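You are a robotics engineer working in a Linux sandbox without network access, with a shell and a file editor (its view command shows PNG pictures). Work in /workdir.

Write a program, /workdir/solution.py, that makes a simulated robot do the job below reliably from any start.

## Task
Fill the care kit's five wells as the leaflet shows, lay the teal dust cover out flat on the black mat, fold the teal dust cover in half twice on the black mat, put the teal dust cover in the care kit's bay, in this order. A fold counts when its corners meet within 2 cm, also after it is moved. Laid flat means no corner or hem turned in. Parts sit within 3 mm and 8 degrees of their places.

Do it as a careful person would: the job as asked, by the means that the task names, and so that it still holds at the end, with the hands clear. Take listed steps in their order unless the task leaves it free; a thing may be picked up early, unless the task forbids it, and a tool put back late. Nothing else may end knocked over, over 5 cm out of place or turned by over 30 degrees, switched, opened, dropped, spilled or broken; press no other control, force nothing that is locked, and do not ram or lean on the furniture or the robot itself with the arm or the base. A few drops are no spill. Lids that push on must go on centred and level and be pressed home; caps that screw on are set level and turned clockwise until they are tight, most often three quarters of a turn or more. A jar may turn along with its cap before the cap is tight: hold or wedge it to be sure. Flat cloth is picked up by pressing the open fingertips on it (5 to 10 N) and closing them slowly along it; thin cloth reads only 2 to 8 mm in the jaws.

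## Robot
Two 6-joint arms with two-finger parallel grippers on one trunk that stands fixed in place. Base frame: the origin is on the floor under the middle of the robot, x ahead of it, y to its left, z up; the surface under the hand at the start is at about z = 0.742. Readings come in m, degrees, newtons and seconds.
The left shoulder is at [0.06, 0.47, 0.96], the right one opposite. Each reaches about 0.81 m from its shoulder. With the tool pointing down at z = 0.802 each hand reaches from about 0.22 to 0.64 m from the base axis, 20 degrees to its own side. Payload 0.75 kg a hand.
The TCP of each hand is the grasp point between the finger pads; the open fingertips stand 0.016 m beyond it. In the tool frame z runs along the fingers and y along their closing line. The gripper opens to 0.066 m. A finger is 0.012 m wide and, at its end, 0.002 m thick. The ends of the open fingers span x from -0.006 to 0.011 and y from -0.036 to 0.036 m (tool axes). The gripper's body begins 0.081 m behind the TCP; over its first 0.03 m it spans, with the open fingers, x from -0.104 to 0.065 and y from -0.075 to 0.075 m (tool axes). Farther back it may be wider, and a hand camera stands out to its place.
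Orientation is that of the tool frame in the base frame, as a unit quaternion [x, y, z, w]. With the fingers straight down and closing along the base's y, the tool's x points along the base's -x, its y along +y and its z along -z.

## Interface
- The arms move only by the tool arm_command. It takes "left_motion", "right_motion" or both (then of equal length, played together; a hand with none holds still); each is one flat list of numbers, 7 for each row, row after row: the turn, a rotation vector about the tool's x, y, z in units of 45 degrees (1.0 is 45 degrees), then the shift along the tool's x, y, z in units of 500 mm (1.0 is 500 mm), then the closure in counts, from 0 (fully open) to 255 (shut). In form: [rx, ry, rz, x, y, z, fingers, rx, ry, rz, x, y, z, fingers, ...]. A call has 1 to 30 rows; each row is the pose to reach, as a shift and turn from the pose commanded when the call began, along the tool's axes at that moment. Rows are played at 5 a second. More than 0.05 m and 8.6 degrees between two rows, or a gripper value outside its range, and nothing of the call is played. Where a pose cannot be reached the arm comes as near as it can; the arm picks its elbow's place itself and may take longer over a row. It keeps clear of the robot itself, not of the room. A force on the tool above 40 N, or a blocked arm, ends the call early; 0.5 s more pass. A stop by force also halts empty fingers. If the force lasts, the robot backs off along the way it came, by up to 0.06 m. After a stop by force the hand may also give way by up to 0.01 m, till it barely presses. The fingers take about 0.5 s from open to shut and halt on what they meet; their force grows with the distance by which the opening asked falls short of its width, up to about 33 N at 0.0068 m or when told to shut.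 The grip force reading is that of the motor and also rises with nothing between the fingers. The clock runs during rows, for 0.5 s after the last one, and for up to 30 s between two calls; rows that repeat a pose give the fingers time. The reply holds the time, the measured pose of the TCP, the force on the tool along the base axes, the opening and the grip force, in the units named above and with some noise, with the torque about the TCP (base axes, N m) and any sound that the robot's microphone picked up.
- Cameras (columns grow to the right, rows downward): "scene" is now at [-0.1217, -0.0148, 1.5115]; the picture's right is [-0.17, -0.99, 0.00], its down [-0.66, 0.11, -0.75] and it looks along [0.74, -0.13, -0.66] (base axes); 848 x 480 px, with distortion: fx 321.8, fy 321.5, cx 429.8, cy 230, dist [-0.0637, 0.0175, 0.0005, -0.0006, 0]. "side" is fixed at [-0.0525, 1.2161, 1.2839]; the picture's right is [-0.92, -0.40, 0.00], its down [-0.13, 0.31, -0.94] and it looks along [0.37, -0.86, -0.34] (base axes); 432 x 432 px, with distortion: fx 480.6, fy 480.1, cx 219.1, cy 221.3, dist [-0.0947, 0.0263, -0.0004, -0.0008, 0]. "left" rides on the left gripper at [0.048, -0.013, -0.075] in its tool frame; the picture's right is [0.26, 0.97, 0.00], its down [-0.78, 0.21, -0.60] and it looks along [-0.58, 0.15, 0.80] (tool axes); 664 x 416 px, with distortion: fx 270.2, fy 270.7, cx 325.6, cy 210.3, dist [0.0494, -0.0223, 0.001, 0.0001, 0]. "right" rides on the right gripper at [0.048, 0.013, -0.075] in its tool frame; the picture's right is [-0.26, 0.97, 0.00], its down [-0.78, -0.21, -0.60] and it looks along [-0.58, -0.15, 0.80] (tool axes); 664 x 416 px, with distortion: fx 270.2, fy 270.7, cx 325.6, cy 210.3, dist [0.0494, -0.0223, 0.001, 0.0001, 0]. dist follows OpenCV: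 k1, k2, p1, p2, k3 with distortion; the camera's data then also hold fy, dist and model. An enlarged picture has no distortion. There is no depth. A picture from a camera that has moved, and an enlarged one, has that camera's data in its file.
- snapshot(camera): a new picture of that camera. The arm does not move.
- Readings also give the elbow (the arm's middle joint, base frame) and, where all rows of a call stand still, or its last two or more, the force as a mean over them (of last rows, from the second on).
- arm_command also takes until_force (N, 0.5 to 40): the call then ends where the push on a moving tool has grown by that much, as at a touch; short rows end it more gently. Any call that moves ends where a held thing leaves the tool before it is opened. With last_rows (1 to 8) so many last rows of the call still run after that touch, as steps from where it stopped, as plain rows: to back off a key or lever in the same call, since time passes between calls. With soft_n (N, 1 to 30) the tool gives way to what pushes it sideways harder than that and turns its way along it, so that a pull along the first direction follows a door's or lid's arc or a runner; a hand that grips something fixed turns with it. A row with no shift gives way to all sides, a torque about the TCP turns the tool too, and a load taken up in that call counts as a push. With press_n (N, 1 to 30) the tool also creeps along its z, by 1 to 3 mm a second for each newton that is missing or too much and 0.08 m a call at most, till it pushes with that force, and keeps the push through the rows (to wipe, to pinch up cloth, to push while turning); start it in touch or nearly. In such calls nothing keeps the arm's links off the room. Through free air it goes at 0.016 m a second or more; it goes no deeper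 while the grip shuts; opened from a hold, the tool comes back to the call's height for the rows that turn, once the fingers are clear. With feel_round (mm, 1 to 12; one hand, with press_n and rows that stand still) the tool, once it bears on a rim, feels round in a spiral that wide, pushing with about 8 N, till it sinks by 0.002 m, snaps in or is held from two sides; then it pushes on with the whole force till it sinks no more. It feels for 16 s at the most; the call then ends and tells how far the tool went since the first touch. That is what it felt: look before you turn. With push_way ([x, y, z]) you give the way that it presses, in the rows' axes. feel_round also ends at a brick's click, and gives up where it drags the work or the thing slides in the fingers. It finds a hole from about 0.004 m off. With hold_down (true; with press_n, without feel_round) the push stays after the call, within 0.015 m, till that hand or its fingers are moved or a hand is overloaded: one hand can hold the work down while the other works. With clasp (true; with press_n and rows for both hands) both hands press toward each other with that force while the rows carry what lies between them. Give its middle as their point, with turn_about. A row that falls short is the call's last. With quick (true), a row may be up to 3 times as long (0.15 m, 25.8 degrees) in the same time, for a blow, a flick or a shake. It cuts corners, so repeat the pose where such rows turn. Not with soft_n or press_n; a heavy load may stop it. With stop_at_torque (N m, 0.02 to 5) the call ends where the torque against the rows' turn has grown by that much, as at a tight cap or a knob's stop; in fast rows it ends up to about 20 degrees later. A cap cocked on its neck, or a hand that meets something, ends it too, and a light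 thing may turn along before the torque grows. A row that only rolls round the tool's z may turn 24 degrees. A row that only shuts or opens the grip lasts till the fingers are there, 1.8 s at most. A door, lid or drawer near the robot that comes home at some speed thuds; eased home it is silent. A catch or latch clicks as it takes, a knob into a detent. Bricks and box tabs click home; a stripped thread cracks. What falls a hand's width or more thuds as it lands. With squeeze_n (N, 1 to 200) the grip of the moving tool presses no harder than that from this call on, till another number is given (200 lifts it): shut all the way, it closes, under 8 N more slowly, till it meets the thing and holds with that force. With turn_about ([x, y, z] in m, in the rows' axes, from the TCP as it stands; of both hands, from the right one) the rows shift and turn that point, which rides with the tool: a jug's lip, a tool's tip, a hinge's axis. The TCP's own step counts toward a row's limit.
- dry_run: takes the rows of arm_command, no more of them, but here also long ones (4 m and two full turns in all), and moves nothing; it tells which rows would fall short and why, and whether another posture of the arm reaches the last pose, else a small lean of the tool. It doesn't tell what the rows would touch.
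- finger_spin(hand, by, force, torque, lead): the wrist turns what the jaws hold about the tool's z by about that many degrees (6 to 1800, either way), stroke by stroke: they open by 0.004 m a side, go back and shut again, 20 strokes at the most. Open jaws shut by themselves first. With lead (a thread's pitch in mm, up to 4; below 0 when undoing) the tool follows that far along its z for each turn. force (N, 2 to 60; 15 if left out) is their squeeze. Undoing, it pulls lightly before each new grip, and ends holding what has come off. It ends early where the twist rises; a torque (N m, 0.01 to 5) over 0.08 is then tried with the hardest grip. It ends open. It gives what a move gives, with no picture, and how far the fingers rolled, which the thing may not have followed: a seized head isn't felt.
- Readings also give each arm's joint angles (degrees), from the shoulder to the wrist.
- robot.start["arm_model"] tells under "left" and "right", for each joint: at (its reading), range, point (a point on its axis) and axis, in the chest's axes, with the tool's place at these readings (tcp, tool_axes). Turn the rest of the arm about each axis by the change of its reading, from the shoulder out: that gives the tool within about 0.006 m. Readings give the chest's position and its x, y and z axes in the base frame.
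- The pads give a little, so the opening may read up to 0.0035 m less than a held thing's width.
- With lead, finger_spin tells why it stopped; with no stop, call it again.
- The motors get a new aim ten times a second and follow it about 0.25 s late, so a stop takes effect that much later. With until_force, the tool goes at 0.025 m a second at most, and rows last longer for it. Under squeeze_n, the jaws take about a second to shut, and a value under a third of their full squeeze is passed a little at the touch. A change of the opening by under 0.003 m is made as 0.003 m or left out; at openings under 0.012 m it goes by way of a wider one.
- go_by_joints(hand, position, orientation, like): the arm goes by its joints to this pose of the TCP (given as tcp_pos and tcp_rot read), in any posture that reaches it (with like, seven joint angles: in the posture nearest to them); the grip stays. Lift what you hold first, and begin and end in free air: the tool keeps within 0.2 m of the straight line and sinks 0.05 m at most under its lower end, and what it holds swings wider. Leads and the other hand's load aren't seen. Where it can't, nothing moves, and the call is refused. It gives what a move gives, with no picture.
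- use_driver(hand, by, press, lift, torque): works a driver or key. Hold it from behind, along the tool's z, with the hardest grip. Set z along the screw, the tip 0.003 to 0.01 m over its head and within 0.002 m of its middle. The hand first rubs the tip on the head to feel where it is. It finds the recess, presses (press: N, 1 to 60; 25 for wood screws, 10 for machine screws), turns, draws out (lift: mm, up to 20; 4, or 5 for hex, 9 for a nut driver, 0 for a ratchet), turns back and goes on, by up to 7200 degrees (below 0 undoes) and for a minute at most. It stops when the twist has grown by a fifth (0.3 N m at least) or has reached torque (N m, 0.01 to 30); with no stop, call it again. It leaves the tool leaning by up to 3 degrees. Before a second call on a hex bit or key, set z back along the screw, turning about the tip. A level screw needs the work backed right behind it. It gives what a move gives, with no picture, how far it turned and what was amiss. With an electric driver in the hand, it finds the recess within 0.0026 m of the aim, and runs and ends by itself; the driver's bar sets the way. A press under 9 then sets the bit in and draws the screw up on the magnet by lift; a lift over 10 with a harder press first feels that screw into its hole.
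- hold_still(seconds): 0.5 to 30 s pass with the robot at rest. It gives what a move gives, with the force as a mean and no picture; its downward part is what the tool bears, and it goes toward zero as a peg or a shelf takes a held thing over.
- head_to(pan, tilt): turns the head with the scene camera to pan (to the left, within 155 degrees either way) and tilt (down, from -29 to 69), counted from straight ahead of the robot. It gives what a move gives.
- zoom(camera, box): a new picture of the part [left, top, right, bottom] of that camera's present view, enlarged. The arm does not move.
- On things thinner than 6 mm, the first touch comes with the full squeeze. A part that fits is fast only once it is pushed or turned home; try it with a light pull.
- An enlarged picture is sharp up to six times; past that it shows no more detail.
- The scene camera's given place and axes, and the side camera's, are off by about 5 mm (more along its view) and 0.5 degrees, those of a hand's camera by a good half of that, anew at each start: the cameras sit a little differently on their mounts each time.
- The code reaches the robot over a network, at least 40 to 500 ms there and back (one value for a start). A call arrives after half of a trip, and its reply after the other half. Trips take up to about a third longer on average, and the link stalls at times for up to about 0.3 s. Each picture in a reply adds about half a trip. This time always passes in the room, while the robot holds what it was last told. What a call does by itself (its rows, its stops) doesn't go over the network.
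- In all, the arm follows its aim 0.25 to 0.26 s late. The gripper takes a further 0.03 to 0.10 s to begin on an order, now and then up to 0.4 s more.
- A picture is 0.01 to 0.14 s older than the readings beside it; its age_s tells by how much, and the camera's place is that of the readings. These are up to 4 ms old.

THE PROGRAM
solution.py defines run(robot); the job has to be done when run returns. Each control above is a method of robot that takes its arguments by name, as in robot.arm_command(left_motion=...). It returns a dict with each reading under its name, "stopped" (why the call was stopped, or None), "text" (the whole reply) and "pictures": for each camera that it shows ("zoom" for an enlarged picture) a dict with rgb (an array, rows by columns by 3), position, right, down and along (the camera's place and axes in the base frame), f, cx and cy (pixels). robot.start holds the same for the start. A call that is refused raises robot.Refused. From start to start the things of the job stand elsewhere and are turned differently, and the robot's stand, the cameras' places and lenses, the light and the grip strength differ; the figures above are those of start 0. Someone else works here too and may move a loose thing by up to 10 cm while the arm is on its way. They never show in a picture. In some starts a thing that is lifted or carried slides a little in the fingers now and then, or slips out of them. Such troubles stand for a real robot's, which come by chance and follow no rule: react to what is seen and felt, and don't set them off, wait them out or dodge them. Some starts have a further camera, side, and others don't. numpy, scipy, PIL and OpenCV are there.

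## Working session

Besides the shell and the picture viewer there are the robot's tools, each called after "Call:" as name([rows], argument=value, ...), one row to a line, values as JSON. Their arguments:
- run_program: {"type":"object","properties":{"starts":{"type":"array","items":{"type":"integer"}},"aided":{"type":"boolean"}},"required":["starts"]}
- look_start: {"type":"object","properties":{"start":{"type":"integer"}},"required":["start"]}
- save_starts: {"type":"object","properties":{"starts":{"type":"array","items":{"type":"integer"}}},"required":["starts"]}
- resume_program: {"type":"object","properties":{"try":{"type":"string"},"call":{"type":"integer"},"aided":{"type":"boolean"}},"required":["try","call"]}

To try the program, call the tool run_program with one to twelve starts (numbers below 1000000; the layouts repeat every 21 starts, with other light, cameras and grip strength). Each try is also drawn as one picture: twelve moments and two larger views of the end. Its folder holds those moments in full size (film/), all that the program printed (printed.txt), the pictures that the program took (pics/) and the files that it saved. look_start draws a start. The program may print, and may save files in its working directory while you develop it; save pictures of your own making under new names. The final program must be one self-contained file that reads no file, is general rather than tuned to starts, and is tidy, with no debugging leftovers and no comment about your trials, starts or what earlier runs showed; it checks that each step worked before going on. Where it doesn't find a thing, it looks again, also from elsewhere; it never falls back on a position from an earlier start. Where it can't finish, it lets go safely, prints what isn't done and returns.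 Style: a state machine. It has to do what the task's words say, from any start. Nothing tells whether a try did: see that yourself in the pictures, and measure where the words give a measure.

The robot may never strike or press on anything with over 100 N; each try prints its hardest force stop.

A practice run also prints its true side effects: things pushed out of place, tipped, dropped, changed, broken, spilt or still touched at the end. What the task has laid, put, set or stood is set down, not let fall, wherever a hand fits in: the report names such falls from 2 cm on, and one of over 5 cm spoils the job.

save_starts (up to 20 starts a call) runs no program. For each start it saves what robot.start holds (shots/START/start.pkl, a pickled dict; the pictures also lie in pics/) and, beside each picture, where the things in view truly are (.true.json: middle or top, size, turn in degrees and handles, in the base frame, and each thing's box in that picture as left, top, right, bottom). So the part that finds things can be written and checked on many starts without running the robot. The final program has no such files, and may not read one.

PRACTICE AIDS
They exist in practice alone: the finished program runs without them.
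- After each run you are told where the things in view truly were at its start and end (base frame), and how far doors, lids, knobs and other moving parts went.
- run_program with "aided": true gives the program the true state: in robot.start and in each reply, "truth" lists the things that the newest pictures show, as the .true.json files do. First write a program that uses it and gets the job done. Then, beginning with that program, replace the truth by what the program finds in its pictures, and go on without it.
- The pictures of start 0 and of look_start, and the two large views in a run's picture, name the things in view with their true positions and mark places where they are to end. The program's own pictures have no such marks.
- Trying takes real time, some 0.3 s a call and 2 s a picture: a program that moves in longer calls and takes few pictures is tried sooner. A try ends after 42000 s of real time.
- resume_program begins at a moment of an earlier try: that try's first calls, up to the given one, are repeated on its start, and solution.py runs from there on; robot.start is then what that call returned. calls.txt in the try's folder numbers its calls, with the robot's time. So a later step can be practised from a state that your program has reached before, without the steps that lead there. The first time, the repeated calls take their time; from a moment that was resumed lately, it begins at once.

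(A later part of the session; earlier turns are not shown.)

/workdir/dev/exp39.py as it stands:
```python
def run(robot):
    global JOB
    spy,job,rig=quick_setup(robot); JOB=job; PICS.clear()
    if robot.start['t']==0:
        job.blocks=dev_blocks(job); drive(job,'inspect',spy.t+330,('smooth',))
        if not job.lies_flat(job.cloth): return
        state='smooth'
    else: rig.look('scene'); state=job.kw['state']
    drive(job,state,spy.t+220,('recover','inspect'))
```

View /workdir/pics/a.png

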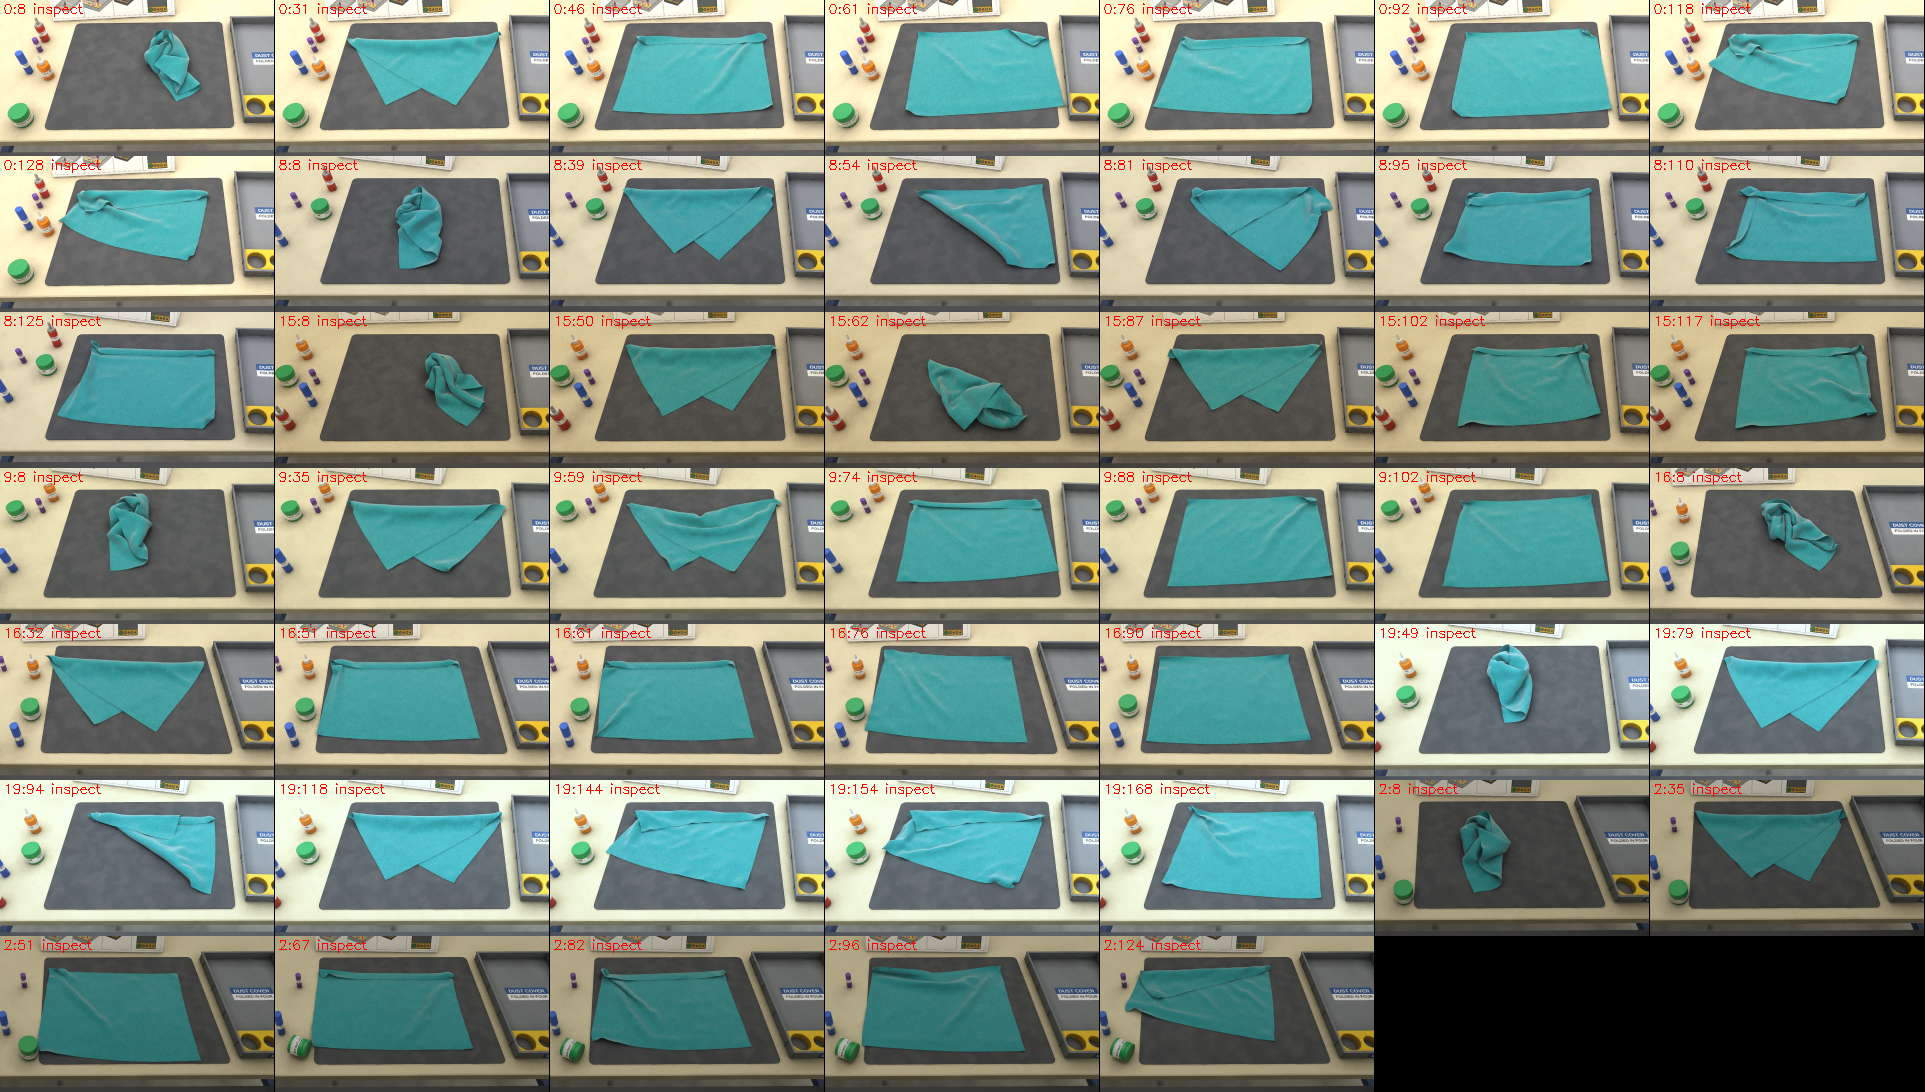

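```bash
cd /workdir/dev; wc -l p*.py devkit.py exp39.py; cat p8_job.py
```

```text
   168 p1_base.py
   330 p2_arm.py
   181 p3_survey.py
   138 p4_plan.py
   238 p5_items.py
   165 p6_cloth.py
   119 p7_moves.py
   207 p7_pinch.py
   703 p8_job.py
    12 pk.py
   184 devkit.py
     9 exp39.py
  2454 total

# ---------------------------------------------------------------- the job

STRIP_TURN = 12.0  # the strip lies so far off the x axis that only its near corners overhang the table
OVERHANG = 0.027
# Laying the strip: how far the crease has still to go, and its height.
DRAPE = ((0.2, 0.16), (0.19, 0.143), (0.16, 0.127), (0.115, 0.105), (0.065, 0.072), (0.024, 0.034), (0.007, 0.013), (0.0, 0.007))
# Turning the strip's near half over: way along the strip, height, and share of the half turn.
RAISING = ((0.01, 0.035, 0.03), (0.02, 0.11, 0.2), (0.012, 0.24, 0.36))
LANDING = ((-0.174, 0.17, 0.55), (-0.124, 0.125, 0.68), (-0.074, 0.078, 0.81), (-0.039, 0.042, 0.92), (-0.018, 0.019, 1.0),
           (0.0, 0.009, 1.0))


class Job:
    def __init__(self, robot):
        self.rig = Rig(robot)
        self.mat = None
        self.blocks = []
        self.holder = None
        self.lays = self.rounds = 0
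        self.span = self.azimuths = None
        self.cloth = None
        self.missed = []
        self.kit, self.leaflet, self.heap_block = None, [], []
        self.places, self.packed, self.tries = {}, set(), collections.Counter()
        self.number = self.move = self.load = self.direction = None
        self.turner = self.along = self.out = self.tail = None

    def rest_pose(self, name):
        arm = self.rig[name]
        bearing = SIDE[name] * 30
        return at(arm.shoulder[:2] + 0.28 * way(bearing), 1.06), attitude(bearing)

    def survey(self):
        rig = self.rig
        for name in HANDS:
            rig.jump(name, rig[name].posture(*self.rest_pose(name)))
        for pan, tilt in ((0, 48), (-15, 44), (15, 44), (0, 56)):
            rig.turn_head(pan, tilt)
            mat = find_mat(rig.look("scene"))
            if mat is None:
                continue
            camera = rig.enlarge(at(mat.outline(0.04), MAT_Z))
            fitted = fit_head(camera, mat)
            if fitted is not None:
                true, self.mat = fitted
                rig.head_turn, rig.head_shift = camera.axes.T @ true.axes, (true.pos - camera.pos) @ camera.axes
                rig.head = rig.head.placed(true.axes, true.pos)
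                return "calibrate"
        raise Trouble("the black mat is not in sight")

    def calibrate(self):
        rig = self.rig
        for name in HANDS:
            arm, cameras = rig[name], []
            for attempt in range(3):
                for q, _ in lookouts(arm, self.mat, 10 if attempt == 0 else 6, attempt):
                    rig.jump(name, q)
                    cameras.append(rig.look(name))
                misfit = fit_arm(arm, self.mat, cameras)
                if misfit < 0.5:
                    break
            else:
                raise Trouble(f"the {name} arm could not be calibrated")
            print(f"{name} arm calibrated to {misfit:.2f} px")
            rig.jump(name, arm.posture(*self.rest_pose(name)))
        return "next_item"

    def resting(self, names):
        """The rest poses of those of these hands that are elsewhere."""
        return {name: self.rest_pose(name) for name in names if length(self.rig[name].pose[0] - self.rest_pose(name)[0]) > 0.04}

    def park(self, names=HANDS):
        if self.resting(names):
            travel(self.rig, self.resting(names), self.blocks)

    # ------------------------------------------------------------ filling the wells

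    def on_table(self, point):
        x, y = self.mat.local(point)
        return -0.24 < x < 0.42 and abs(y) < 0.7 and all(block.aside(np.asarray(point)) > 0 for block in self.leaflet)

    def base_at(self, point):
        """The height of what would bear a thing here; None off the table."""
        if not self.on_table(point):
            return None
        if self.kit.block.aside(point) < 0:
            return FLOOR_Z if (point[:2] - self.kit.centre) @ self.kit.axes[0] > 0.035 else WELL_Z + 0.002
        return MAT_Z if (abs(self.mat.local(point)) < MAT_HALF).all() else TABLE_Z

    def around(self, number):
        """All that stands on the table, but for this item and the case."""
        return self.leaflet + self.heap_block + [block_of(ITEMS[k], place) for k, place in self.places.items() if k != number]

    def screens(self, kit):
        return [hull_points(ITEMS[k], kit.seat(k), WELL_Z - FLOOR_Z + 0.004) for k in self.packed]

    def see_half(self, side):
        corners = self.mat.place([[x, side * y] for x in (-0.24, 0.27) for y in (-0.1, 0.66)])
        return self.rig.enlarge(np.vstack([at(corners, TABLE_Z), at(corners, TABLE_Z + 0.08)]))

    def see_kit(self):
        """Finds the case; returns the picture that shows it."""
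        for side in (-1, 1, -1):
            camera = self.see_half(side)
            for guess in filter(None, (find_kit(camera, self.on_table), self.kit)):
                kit, shares = fit_kit(camera, guess, self.screens(guess))
                if shares.sum() > 1.2:
                    self.kit = kit
                    hook("kit", self, camera, shares)
                    return camera
        raise Trouble("the care kit is not in sight")

    def seated(self, camera, number):
        item, seat = ITEMS[number], self.kit.seat(number)
        sighting = sight_near(camera, item, seat, 0.0)
        if sighting is None:
            return False
        place, share = fit_place(item, [sighting], seat, np.diag([0.0007, 0.0007, 0.01]))
        hook("seated", self, number, place.foot - seat.foot, share)
        return share > 0.3 and length(place.foot - seat.foot) < 0.007

    def see_table(self):
        """Finds the leaflet, the case, the containers and the heap of the dust cover."""
        self.leaflet = self.leaflet or find_leaflet(self.rig.head, self.mat)
        cameras = [self.see_kit()]
        self.packed = {k for k in range(len(ITEMS)) if self.seated(cameras[0], k)}
        self.places = {k: self.kit.seat(k) for k in self.packed}
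        if len(self.packed) < len(ITEMS):
            cameras.append(self.see_half(1))
            hook("left", self, cameras[1])
            self.see_items(cameras)
            heaps = [find_cloth(camera) for camera in cameras]
            self.heap_block = [Heap(heap) for heap in heaps if heap is not None]
        else:
            self.heap_block = []
        self.blocks = self.around(None) + [self.kit.block]

    def see_items(self, cameras):
        for k in set(range(len(ITEMS))) - set(self.places):
            fits = [fit for fit in (find_item(camera, ITEMS[k], self.base_at) for camera in cameras) if fit]
            if fits:
                self.places[k] = max(fits, key=lambda fit: fit[0])[1]
                hook("found", self, k, fits)

    def next_item(self):
        self.park()
        self.see_table()
        waiting = [k for k in range(len(ITEMS)) if k not in self.packed and self.tries[k] < 7]
        if not waiting:
            self.heap_block = []
            self.blocks = self.around(None) + [self.kit.block]
            return "inspect"
        self.number = waiting[0]
        self.tries[self.number] += 1
        return "plan_item" if self.number in self.places else "search"

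    def search(self):
        """Looks for a container with the hand cameras, from above."""
        rig, (x, y) = self.rig, self.mat.centre
        for name, spot in (("left", (x - 0.1, y + 0.45)), ("left", (x + 0.05, y + 0.3)), ("left", (x, max(y, 0.0))),
                           ("right", (x, min(y, 0.0))), ("right", (x - 0.05, y - 0.4))):
            goal = leaned(rig[name], at(spot, 0.98), attitude(rig[name].bearing(spot), -10))
            travel(rig, {name: goal, **self.resting([OTHER[name]])}, self.blocks, FULL_OPENING)
            self.see_items([rig.look(name)])
            if self.number in self.places:
                return "plan_item"
        self.tries[self.number] += 3
        raise Trouble(f"the {ITEMS[self.number].name} is not in sight")

    def free_spots(self, item, blocks, cost):
        """Level places with room round them, the cheapest first."""
        spots = Grid(self.mat.centre - [0.17, 0.25], self.mat.centre + [0.14, 0.58], 0.02).xy.reshape(-1, 2)
        room = np.min([block.aside(spots) for block in blocks], 0) - item.radius
        edge = abs((abs(self.mat.local(spots)) - MAT_HALF).max(1)) - item.radius
        costs = np.where((room > 0.025) & (edge > 0.006), cost(spots) + 40 * np.maximum(0.07 - room, 0), np.inf)
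        return [at(spots[k], self.base_at(spots[k])) for k in np.argsort(costs)[:24] if costs[k] < np.inf]

    def moves(self):
        """Ways to get the container into its well or nearer to that, the most direct first."""
        item, place, seat = ITEMS[self.number], self.places[self.number], self.kit.seat(self.number)
        arms, others = list(self.rig.arms.values()), self.around(self.number)
        blocks = others + [self.kit.block] * bool(self.kit.block.aside(middle_of(item, place)) > 0)

        def stretch(spots):
            return sum(40 * np.maximum(length(spots - arm.shoulder[:2]) - 0.55, 0) for arm in arms) + 8 * abs(spots[:, 0] - 0.38)

        if stands(place):
            yield plan_move(arms, item, place, seat, others, True)
        for spot in self.free_spots(item, others + [self.kit.block], stretch):
            move = length(spot - place.foot) > 0.03 and plan_move(arms, item, place, Place(spot, UP), blocks)
            if move and plan_move(arms, item, move.goal, seat, others, True):
                yield move
        near = self.free_spots(item, others + [self.kit.block],
                               lambda spots: 10 * length(spots - [0.38, np.clip(place.foot[1], -0.35, 0.45)]))[::3]
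        for spot in near:
            yield plan_move(arms, item, place, Place(spot, UP), blocks)
        for spot, arm in itertools.product(near, arms):
            yield plan_move([arm], item, place, lying(item, spot, arm.bearing(spot) + 180, spot[2]), blocks)

    def plan_item(self):
        self.move = next(filter(None, self.moves()), None)
        if self.move is None:
            self.tries[self.number] += 3
            raise Trouble(f"no hand can take the {ITEMS[self.number].name} where it is")
        hook("plan", self)
        return "grasp"

    def grasp(self):
        """Looks at the container again from just above, and takes it."""
        rig, move, item, place = self.rig, self.move, ITEMS[self.number], self.places[self.number]
        name, arm, opening = move.name, rig[move.name], clear_opening(item)
        upright_on_base = place.axis[2] > 0.999 and self.kit.block.aside(place.foot) > 0
        sightings = [] if upright_on_base else [sight_near(rig.enlarge(hull_points(item, place), 12), item, place, 0.01)]
        above = block_of(item, place).top + (0.015 if upright_on_base else 0.06)
        hover = lifted(arm, grip_pose(place, move.take, move.height, move.depth), above)
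        self.blocks = self.around(None) + [self.kit.block]
        travel(rig, {name: hover, **self.resting([OTHER[name]])}, self.blocks, opening, 0.87)
        camera = rig.look(name)
        sightings.append(sight_near(camera, item, place, 0.01 if upright_on_base else 0.05))
        if None in sightings:
            raise Trouble(f"the {item.name} is no longer where it was")
        if upright_on_base:
            seen, share = fit_place(item, sightings, place, 0.01 * np.eye(3)[:2])
        else:
            seen, share = fit_place(item, sightings, place, 0.02 * np.eye(3), 15 * np.eye(3))
        hook("grasp", self, camera, place, seen, share)
        if share < 0.3:
            raise Trouble(f"the {item.name} does not stand as it did")
        self.places[self.number] = seen
        if length(middle_of(item, seen) - middle_of(item, place)) > 0.01 or seen.axis @ place.axis < 0.985:
            self.tries[self.number] += 1
            return "plan_item" if self.tries[self.number] < 7 else "next_item"
        pose = grip_pose(seen, swing_onto(place.axis, seen.axis) @ move.take, move.height, move.depth)
        if not rig.move({name: [pose]}, 0.08):
            raise Trouble(f"the hand was stopped at the {item.name}")
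        rig.settle({name: pose}, 0.0012, 2)
        for _ in range(2):
            if rig.jaws([name], 0.0, squeeze_n=SQUEEZE):
                break
        if not grips(arm, item):
            self.release(opening)
            raise Slip(f"the fingers missed the {item.name}")
        camera = rig.look(name)
        sighting = sight_near(camera, item, seen, 0.005)
        if upright_on_base and sighting is not None:
            seen = fit_place(item, [sighting], seen, 0.0004 * np.eye(3)[:2])[0]
        self.load = Load(arm, item, seen, camera)
        hook("held", self, camera)
        return "deliver"

    def bring(self, place, axes):
        """Carries the load to this place in the air."""
        load, name = self.load, self.move.name
        goal = load.pose_for(place, axes)
        goal = leaned(load.arm, goal[0] + goal[1] @ TIP, goal[1], 0.587)
        lowest = load.arm.tip[2] + 0.025
        postures = route(self.rig, {name: goal}, self.around(self.number) + [self.kit.block],
                         lowest + np.arange(0, 0.17, 0.02), load.points)
        carry_along(self.rig, postures)
        if not load.held():
            raise Slip(f"the {load.item.name} has slipped")
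        self.rig.arrive(postures)

    def deliver(self):
        """Carries the container to just above its goal, and looks how it sits in the hand."""
        move, load = self.move, self.load
        goal = self.kit.seat(self.number, WELL_Z + 0.032) if move.packs else Place(move.goal.foot + 0.02 * UP, move.goal.axis)
        self.bring(goal, move.put)
        camera = self.rig.look(move.name)
        hook("over", self, camera)
        load.review(camera)
        if not move.packs:
            return "set_down"
        grown = load.item._replace(radius=load.item.radius + 0.0015)
        kit, shares = fit_kit(camera, self.kit, self.screens(self.kit) + [hull_points(grown, load.place, -0.002)])
        hook("wells", self, kit, shares)
        if shares[self.number] > 0.4 or shares.sum() > 0.8:
            self.kit = kit
            return "insert"
        self.tries[self.number] += 1
        self.bring(Place(self.places[self.number].foot + 0.02 * UP, UP), move.take)
        self.move = move._replace(goal=self.places[self.number], put=move.take, packs=False)
        return "set_down"

    def lower(self, place, rows):
        """Takes the load on to a place just below; returns by how much it stays above it."""
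        rig, name = self.rig, self.move.name
        rig.send({name: rig.creep(name, self.load.pose_for(place, self.move.put), rows)})
        hook("lowered", self, place)
        if not self.load.held():
            raise Slip(f"the {self.load.item.name} has slipped")
< truncated lines 307-461 >
...p
        carry(rig, {name: [upright(arm, tip + 0.12 * UP, azimuth), upright(arm, at((tip[:2] + spot) / 2, 1.1), azimuth),
                           upright(arm, at(spot, 1.27), arm.bearing(spot))]}, 0.18)
        rig.wait(1.0)
        carry(rig, {name: [upright(arm, at(spot + direction * out, z), arm.bearing(spot))
                           for out, z in ((0.1, 1.2), (0.22, 1.09), (0.33, 0.99), (0.44, 0.95))]})
        self.direction = direction
        return "take_tail"

    def tail_of(self, cloth):
        tip = min(cloth.tips, key=lambda tip: tip.point @ self.direction)
        outermost = cloth.points[np.argmin(cloth.points @ self.direction)]
        return tip if (tip.point - outermost) @ self.direction < 0.015 else cloth.tip_at(outermost)

    def take_tail(self):
        """The other hand takes the end that trailed last; if it cannot, that end is to be picked up afresh."""
        rig, other = self.rig, OTHER[self.holder]
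        for _ in range(3):
            cloth = self.see_cloth("tail")
            tail = self.tail_of(cloth)
            print("tail", tail, "reach", length(at(tail.point, MAT_Z) - rig[self.holder].tip))
            plan = plan_tip_pinch(rig[other], cloth, tail, self.blocks)
            if plan is None or between_hands(plan.pose(), rig[self.holder].pose) < 0.03:
                break
            if pinch(rig, {other: plan}, self.blocks):
                self.span, self.azimuths = DIAGONAL_SPAN, {name: -45 * SIDE[name] for name in HANDS}
                return "lay_out"
            let_go(rig, {other: -self.direction})
            self.park([other])
        self.heap(tail.point + 0.28 * self.direction)
        return "inspect"

    def heap(self, place):
        """Sets what the holding hand has down on the mat."""
        name, self.holder = self.holder, None
        arm = self.rig[name]
        place = self.mat.place(np.clip(self.mat.local(place), 0.07 - MAT_HALF, MAT_HALF - 0.07))
        carry(self.rig, {name: [upright(arm, at(place, MAT_Z + 0.04), azimuth_of(arm.pose[1]))]}, 0.16)
        let_go(self.rig, {name: np.zeros(2)}, 0.04)

    def carry_pair(self, steps, speed=0.13):
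        """Both hands, level with each other, through steps of (x, y, z, distance between them)."""
        carry(self.rig, {name: [upright(self.rig[name], [x, y + SIDE[name] * apart / 2, z], self.azimuths[name])
                                for x, y, z, apart in steps] for name in HANDS}, speed)

    def lay_out(self):
        """Draws the cloth taut between the hands, lets it down before the table, and trails it over the edge onto the mat.

        Held by a long hem, it lands flat; held by opposite corners, it lands with a long hem on top.
        """
        rig, (x, y) = self.rig, self.mat.centre - [0, 0.015 * np.sign(self.mat.centre[1]) - 0.005]
        left, right = (rig[name].tip for name in HANDS)
        middle, apart = (left + right) / 2, min(length(left - right), self.span - 0.01)
        self.carry_pair([(middle[0] / 2 + 0.19, (middle[1] + y) / 2, 0.99, apart), (x - 0.13, y, 1.1, apart), (x - 0.21, y, 1.1, apart)])
        while apart < self.span:
            apart = min(apart + 0.02, self.span)
            self.carry_pair([(x - 0.21, y, 1.1, apart)], 0.05)
            reached = length(rig["left"].tip - rig["right"].tip)
            print("   stretch", round(apart, 3), round(reached, 4), rig["left"].force, rig["right"].force)
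            if reached < apart - 0.006:
                apart = reached - 0.005
                break
        self.carry_pair([(x - 0.275, y, 1.08, apart), (x - 0.275, y, 1.0, apart)])
        hook("hung", self)
        self.carry_pair([(x + ahead, y, z, apart) for ahead, z in
                         ((-0.18, 0.95), (-0.08, 0.865), (0.02, 0.8), (0.075, 0.77), (0.103, 0.756), (0.112, 0.75))], 0.11)
        let_go(rig, {name: way(35 * SIDE[name]) for name in HANDS})
        return "inspect"

    # ------------------------------------------------------------ folding and stowing

    def see_folded(self, size, tag):
        """The cloth's outline, which has to be about a rectangle of this size."""
        self.park()
        cloth = self.see_cloth(tag)
        sides = cloth.rectangle()[2]
        if abs(sides - size).max() > 0.07 or not 0.75 < cloth.area / size.prod() < 1.45:
            raise Trouble("the dust cover has come out of its fold")
        return cloth

    def take_best(self, options):
        """Pinches in the best of these ways that keeps the hands apart; returns the pinches, or None after a miss."""
        choices = sorted(itertools.product(*options.values()), key=lambda plans: sum(plan.cost for plan in plans))
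        for plans in choices:
            if len(plans) == 1 or between_hands(plans[0].pose(), plans[1].pose(), plans[0].opening) > 0.02:
                pinches = dict(zip(options, plans))
                return pinches if self.take(pinches) else None
        raise Trouble("the hands cannot pinch the dust cover where it lies")

    def smooth(self):
        """Presses down the corners, which curl where they were pinched."""
        corners = self.cloth.hem_corners()
        spots = corners + 0.013 * (unit(np.roll(corners, 1, 0) - corners) + unit(np.roll(corners, -1, 0) - corners)) / math.sqrt(2)
        dab(self.rig, {"left": spots[1], "right": spots[2]}, self.blocks)
        dab(self.rig, {"left": spots[0], "right": spots[3]})
        hook("stage", self, "smoothed")
        return "fold_once"

    def fold_once(self):
        """Both hands pinch up the line midway between the long hems, and lay the hanging halves down as one strip.

        The strip runs away from the robot, with its hems toward the hand that is to turn its near corners over.
        """
        rig, cloth = self.rig, self.cloth
        self.turner = "left" if self.mat.centre[1] > 0 else "right"
        side, box, corners, options = SIDE[self.turner], cloth.box(), cloth.corners(), {}
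        across, along = unit(box[1] - box[0]), unit(box[0] - box[3])
        for name, ends in zip(HANDS, (corners[:2], corners[:1:-1])):
            out = SIDE[name] * along
            hems = [cloth.edge(end - 0.06 * out, sign * across) for end, sign in zip(ends, (-1, 1))]
            bias = -0.004 if name == self.turner else 0.0  # the half that comes to lie on top gains in width
            middle = cloth.edge(np.mean(hems, 0) + 0.06 * out + bias * across, out)
            plans = pinch_options(rig[name], middle - 0.014 * out, heading(across), 0.052, (1, 1), 0, self.blocks)
            options[name] = [plan for plan in plans if wrap(plan.azimuth) * side > 0]
        pinches = self.take_best(options)
        if pinches is None:
            return "inspect"
        hook("stage", self, "ridge")
        crease = pinches[self.turner].point - pinches[OTHER[self.turner]].point
        self.along = way(side * STRIP_TURN)
        self.out = side * normal_of(self.along)
        start, turn = (rig["left"].tip + rig["right"].tip)[:2] / 2, side * STRIP_TURN - heading(crease)
        goal = [self.mat.centre[0] - TABLE_EDGE - OVERHANG, 0.15 * side] - 0.143 * self.out + (0.016 + length(crease) / 2) * self.along
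        carry(rig, held_path(rig, pinches, [(start, 0.1, 0)]), 0.1)
        hook("half", self)
        for plan in pinches.values():
            plan.tilt = 0
        carry(rig, held_path(rig, pinches, [(start, 0.18, 0), ((start + goal) / 2 + 0.09 * self.out, 0.18, turn / 2),
                                            (goal + 0.2 * self.out, 0.175, turn)]), 0.11)
        rig.wait(0.6)
        hook("stage", self, "hanging")
        carry(rig, held_path(rig, pinches, [(goal + left * self.out, rise, turn) for left, rise in DRAPE]), 0.08)
        hook("stage", self, "strip")
        let_go(rig, {self.turner: -self.out}, 0.04)
        return "take_corner"

    def see_corner(self, near, along, tag):
        """The strip's outer corner near this point, at the end that faces this way."""
        view = [near + ahead * along + aside * self.out for ahead in (-0.12, 0.06) for aside in (-0.19, 0.06)]
        camera = self.rig.enlarge(at(view, MAT_Z))
        cloth = find_cloth(camera, MAT_Z + 0.003)
        if cloth is None:
            raise Trouble("the dust cover is not in sight")
        corner = cloth.outer_corner(near, along, self.out)
        hook("corner", self, camera, tag, near, corner)
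        return corner

    def take_corner(self):
        """One hand keeps its pinch on the crease; the other slips a finger under the two overhanging corners and grips them."""
        rig, name, side, opening = self.rig, self.turner, SIDE[self.turner], 0.05
        holder, aside = rig[OTHER[name]], np.array([0.0, 0.055 * side])
        corner = self.see_corner(holder.tip[:2] - 0.016 * self.along + 0.145 * self.out, -self.along, "near")
        grip = corner + 0.026 * self.along - 0.032 * self.out
        under = np.array([self.mat.centre[0] - TABLE_EDGE - 0.021, grip[1]])
        carry(rig, {holder.name: [tip_pose(holder.tip, rot(at(self.along, 0.0) * side * math.radians(16)) @ holder.pose[1])]})
        travel(rig, {name: flat_pose(at(under + aside, MAT_Z + 0.03), flat_axes(side, -110, 53), opening)}, self.blocks, opening)
        hook("eye", self, name, "eye")
        for direction in range(-105, -130, -4):
            axes, low = flat_axes(side, direction, 53), MAT_Z - 0.018 - 0.0003 * (direction + 105)
            way_in = rig.trace({name: [flat_pose(at(spot, z), axes, opening) for spot, z in (
                (under + aside, MAT_Z + 0.02), (under + aside, low), (under, low), ((under + grip) / 2, MAT_Z - 0.004),
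                (grip, MAT_Z + 0.002))]}, 0.05, 36)
            if rig.allows(name, way_in[name]):
                break
        hook("note", "direction", direction)
        if not rig.follow(way_in):
            raise Trouble(f"the hand was stopped at the table's edge: {rig.stopped}")
        hook("eye", self, name, "under")
        rig.move({name: [flat_pose(at(grip, MAT_Z + 0.004), axes, 0.0)]}, 0.03, opening=0.0)
        rig.jaws([name], 0.0)
        hook("eye", self, name, "shut")
        if not holds(rig[name]):
            raise Slip("the fingers missed the dust cover's corners")
        return "fold_twice"

    def fold_twice(self):
        """Both hands turn the strip's near half over like a page, and set its corners on the far ones."""
        rig, name, side, along, out = self.rig, self.turner, SIDE[self.turner], self.along, self.out
        turner, holder = rig[name], rig[OTHER[name]]
        start, azimuth, direction = holder.tip[:2], azimuth_of(holder.pose[1]), side * heading(turner.pose[1][:, 2])
        apart = (turner.tip[:2] - start) @ out

        def turn_page(steps, speed):
            paths = {holder.name: [], name: []}
            for spot, rise, share in steps:
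                lean = rot(at(along, 0.0) * side * math.radians(np.interp(share, [0, 0.5, 1], [16, 35, 12])))
                tip = at(spot, MAT_Z + rise + np.interp(share, [0.7, 1], [0, 0.013]))
                paths[holder.name].append(leaned(holder, tip, lean @ attitude(azimuth - side * min(108, 135 * share)), 0.585))
                axes = flat_axes(side, direction + (-62 - direction) * share, 53 - 8 * share, 180 * share)
                paths[name].append(leaned(turner, at(spot + (apart + 0.004 * share) * out, MAT_Z + rise), axes, 0.585))
            carry(rig, paths, speed)

        turn_page([(start + ahead * along - 0.09 * rise * out, rise, share) for ahead, rise, share in RAISING], 0.1)
        self.tail = self.see_corner(start + 0.3 * along + 0.145 * out, along, "tail")
        goal = self.tail - 0.018 * along - (0.017 + apart) * out
        turn_page([(goal + ahead * along, rise, share) for ahead, rise, share in LANDING], 0.085)
        hook("eye", self, name, "landed")
        tip, axes = turner.tip, turner.pose[1]
        back = -at(unit(axes[:2, 2]), 0.0)
        rig.move({name: [flat_pose(tip, axes, 0.016)]}, 0.02, opening=0.016)
        rig.move({name: [flat_pose(tip + 0.035 * back, axes, 0.016), flat_pose(tip + 0.05 * back + 0.05 * UP, axes, 0.016)]}, 0.05)
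        rig.move({name: [tip_pose(tip + 0.08 * back + 0.14 * UP, flat_axes(side, -70, 65, 110))]})
        self.park([name])
        return "trim"

    def trim(self):
        """The hand on the crease draws the upper half in, till its hems lie over the lower ones."""
        rig, holder = self.rig, self.rig[OTHER[self.turner]]
        for _ in range(4):
            excess = (self.see_corner(self.tail, self.along, "top") - self.tail) @ self.out
            if excess < 0.0035:
                break
            carry(rig, {holder.name: [leaned(holder, holder.tip - at(min(excess, 0.015) * self.out, 0.0), holder.pose[1], 0.588)]}, 0.03)
        let_go(rig, {holder.name: -self.out}, 0.04)
        return "stow"

    def stow(self):
        """The right hand takes the packet by its spine and trails it low over the case's rim, so that the corners stay stacked."""
        rig, cloth, opening = self.rig, self.see_folded(PACKET, "packet"), 0.035
        hook("stack", self, "mat")
        self.see_kit()
        middle, out, sides = cloth.rectangle()
        out = -out * np.sign(out[0])
        near = middle + out * (sides[1] / 2 - 0.04)
        near = np.mean([cloth.edge(near + side * sides[0] / 2, side) for side in (normal_of(out), -normal_of(out))], 0)
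        spot = cloth.edge(near + 0.03 * out, out)
        jaw_way = max(heading(out) % 360, rig["right"].bearing(spot) + 127)
        plans = pinch_options(rig["right"], spot - way(jaw_way) * (opening / 2 - 0.008), jaw_way, opening, (4, 0), -1, self.blocks)
        pinches = self.take_best({"right": (plan for plan in plans if wrap(plan.azimuth) < 0)})
        if pinches is None:
            return "stow"
        hook("stage", self, "scooped")
        spot, turn, (x, y) = pinches["right"].shut() + 0.04 * out, 270 - jaw_way, self.kit.bay - [0.025, 0]
        steps = [(spot, 0.03, 0)]
        for share in (0.25, 0.5, 0.75, 1.0):
            spot = spot + 0.035 * way(heading(out) + (270 - heading(out) % 360) * (1.1 * share + 0.2))
            steps.append((spot, 0.03 + 0.04 * share, turn * share))
        steps += [([x, y + aside], rise, turn) for aside, rise in
                  ((0.17, 0.07), (-0.03, 0.07), (-0.07, 0.048), (-0.088, 0.025), (-0.092, 0.008))]
        carry(rig, held_path(rig, pinches, steps), 0.09)
        hook("stage", self, "laid")
        let_go(rig, {"right": np.zeros(2)}, 0.025)
        self.park()
        hook("bay", self)
        hook("stack", self, "bay")
        return None

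    def recover(self):
        """After a slip: sets down what a hand still holds, and looks afresh."""
        held = [name for name in HANDS if holds(self.rig[name])]
        if len(held) == 1:
            self.holder = held[0]
            let_go(self.rig, {OTHER[held[0]]: np.zeros(2)})
            self.park([OTHER[held[0]]])
            return "trail"
        self.put_down(HANDS)
        return "inspect"
```

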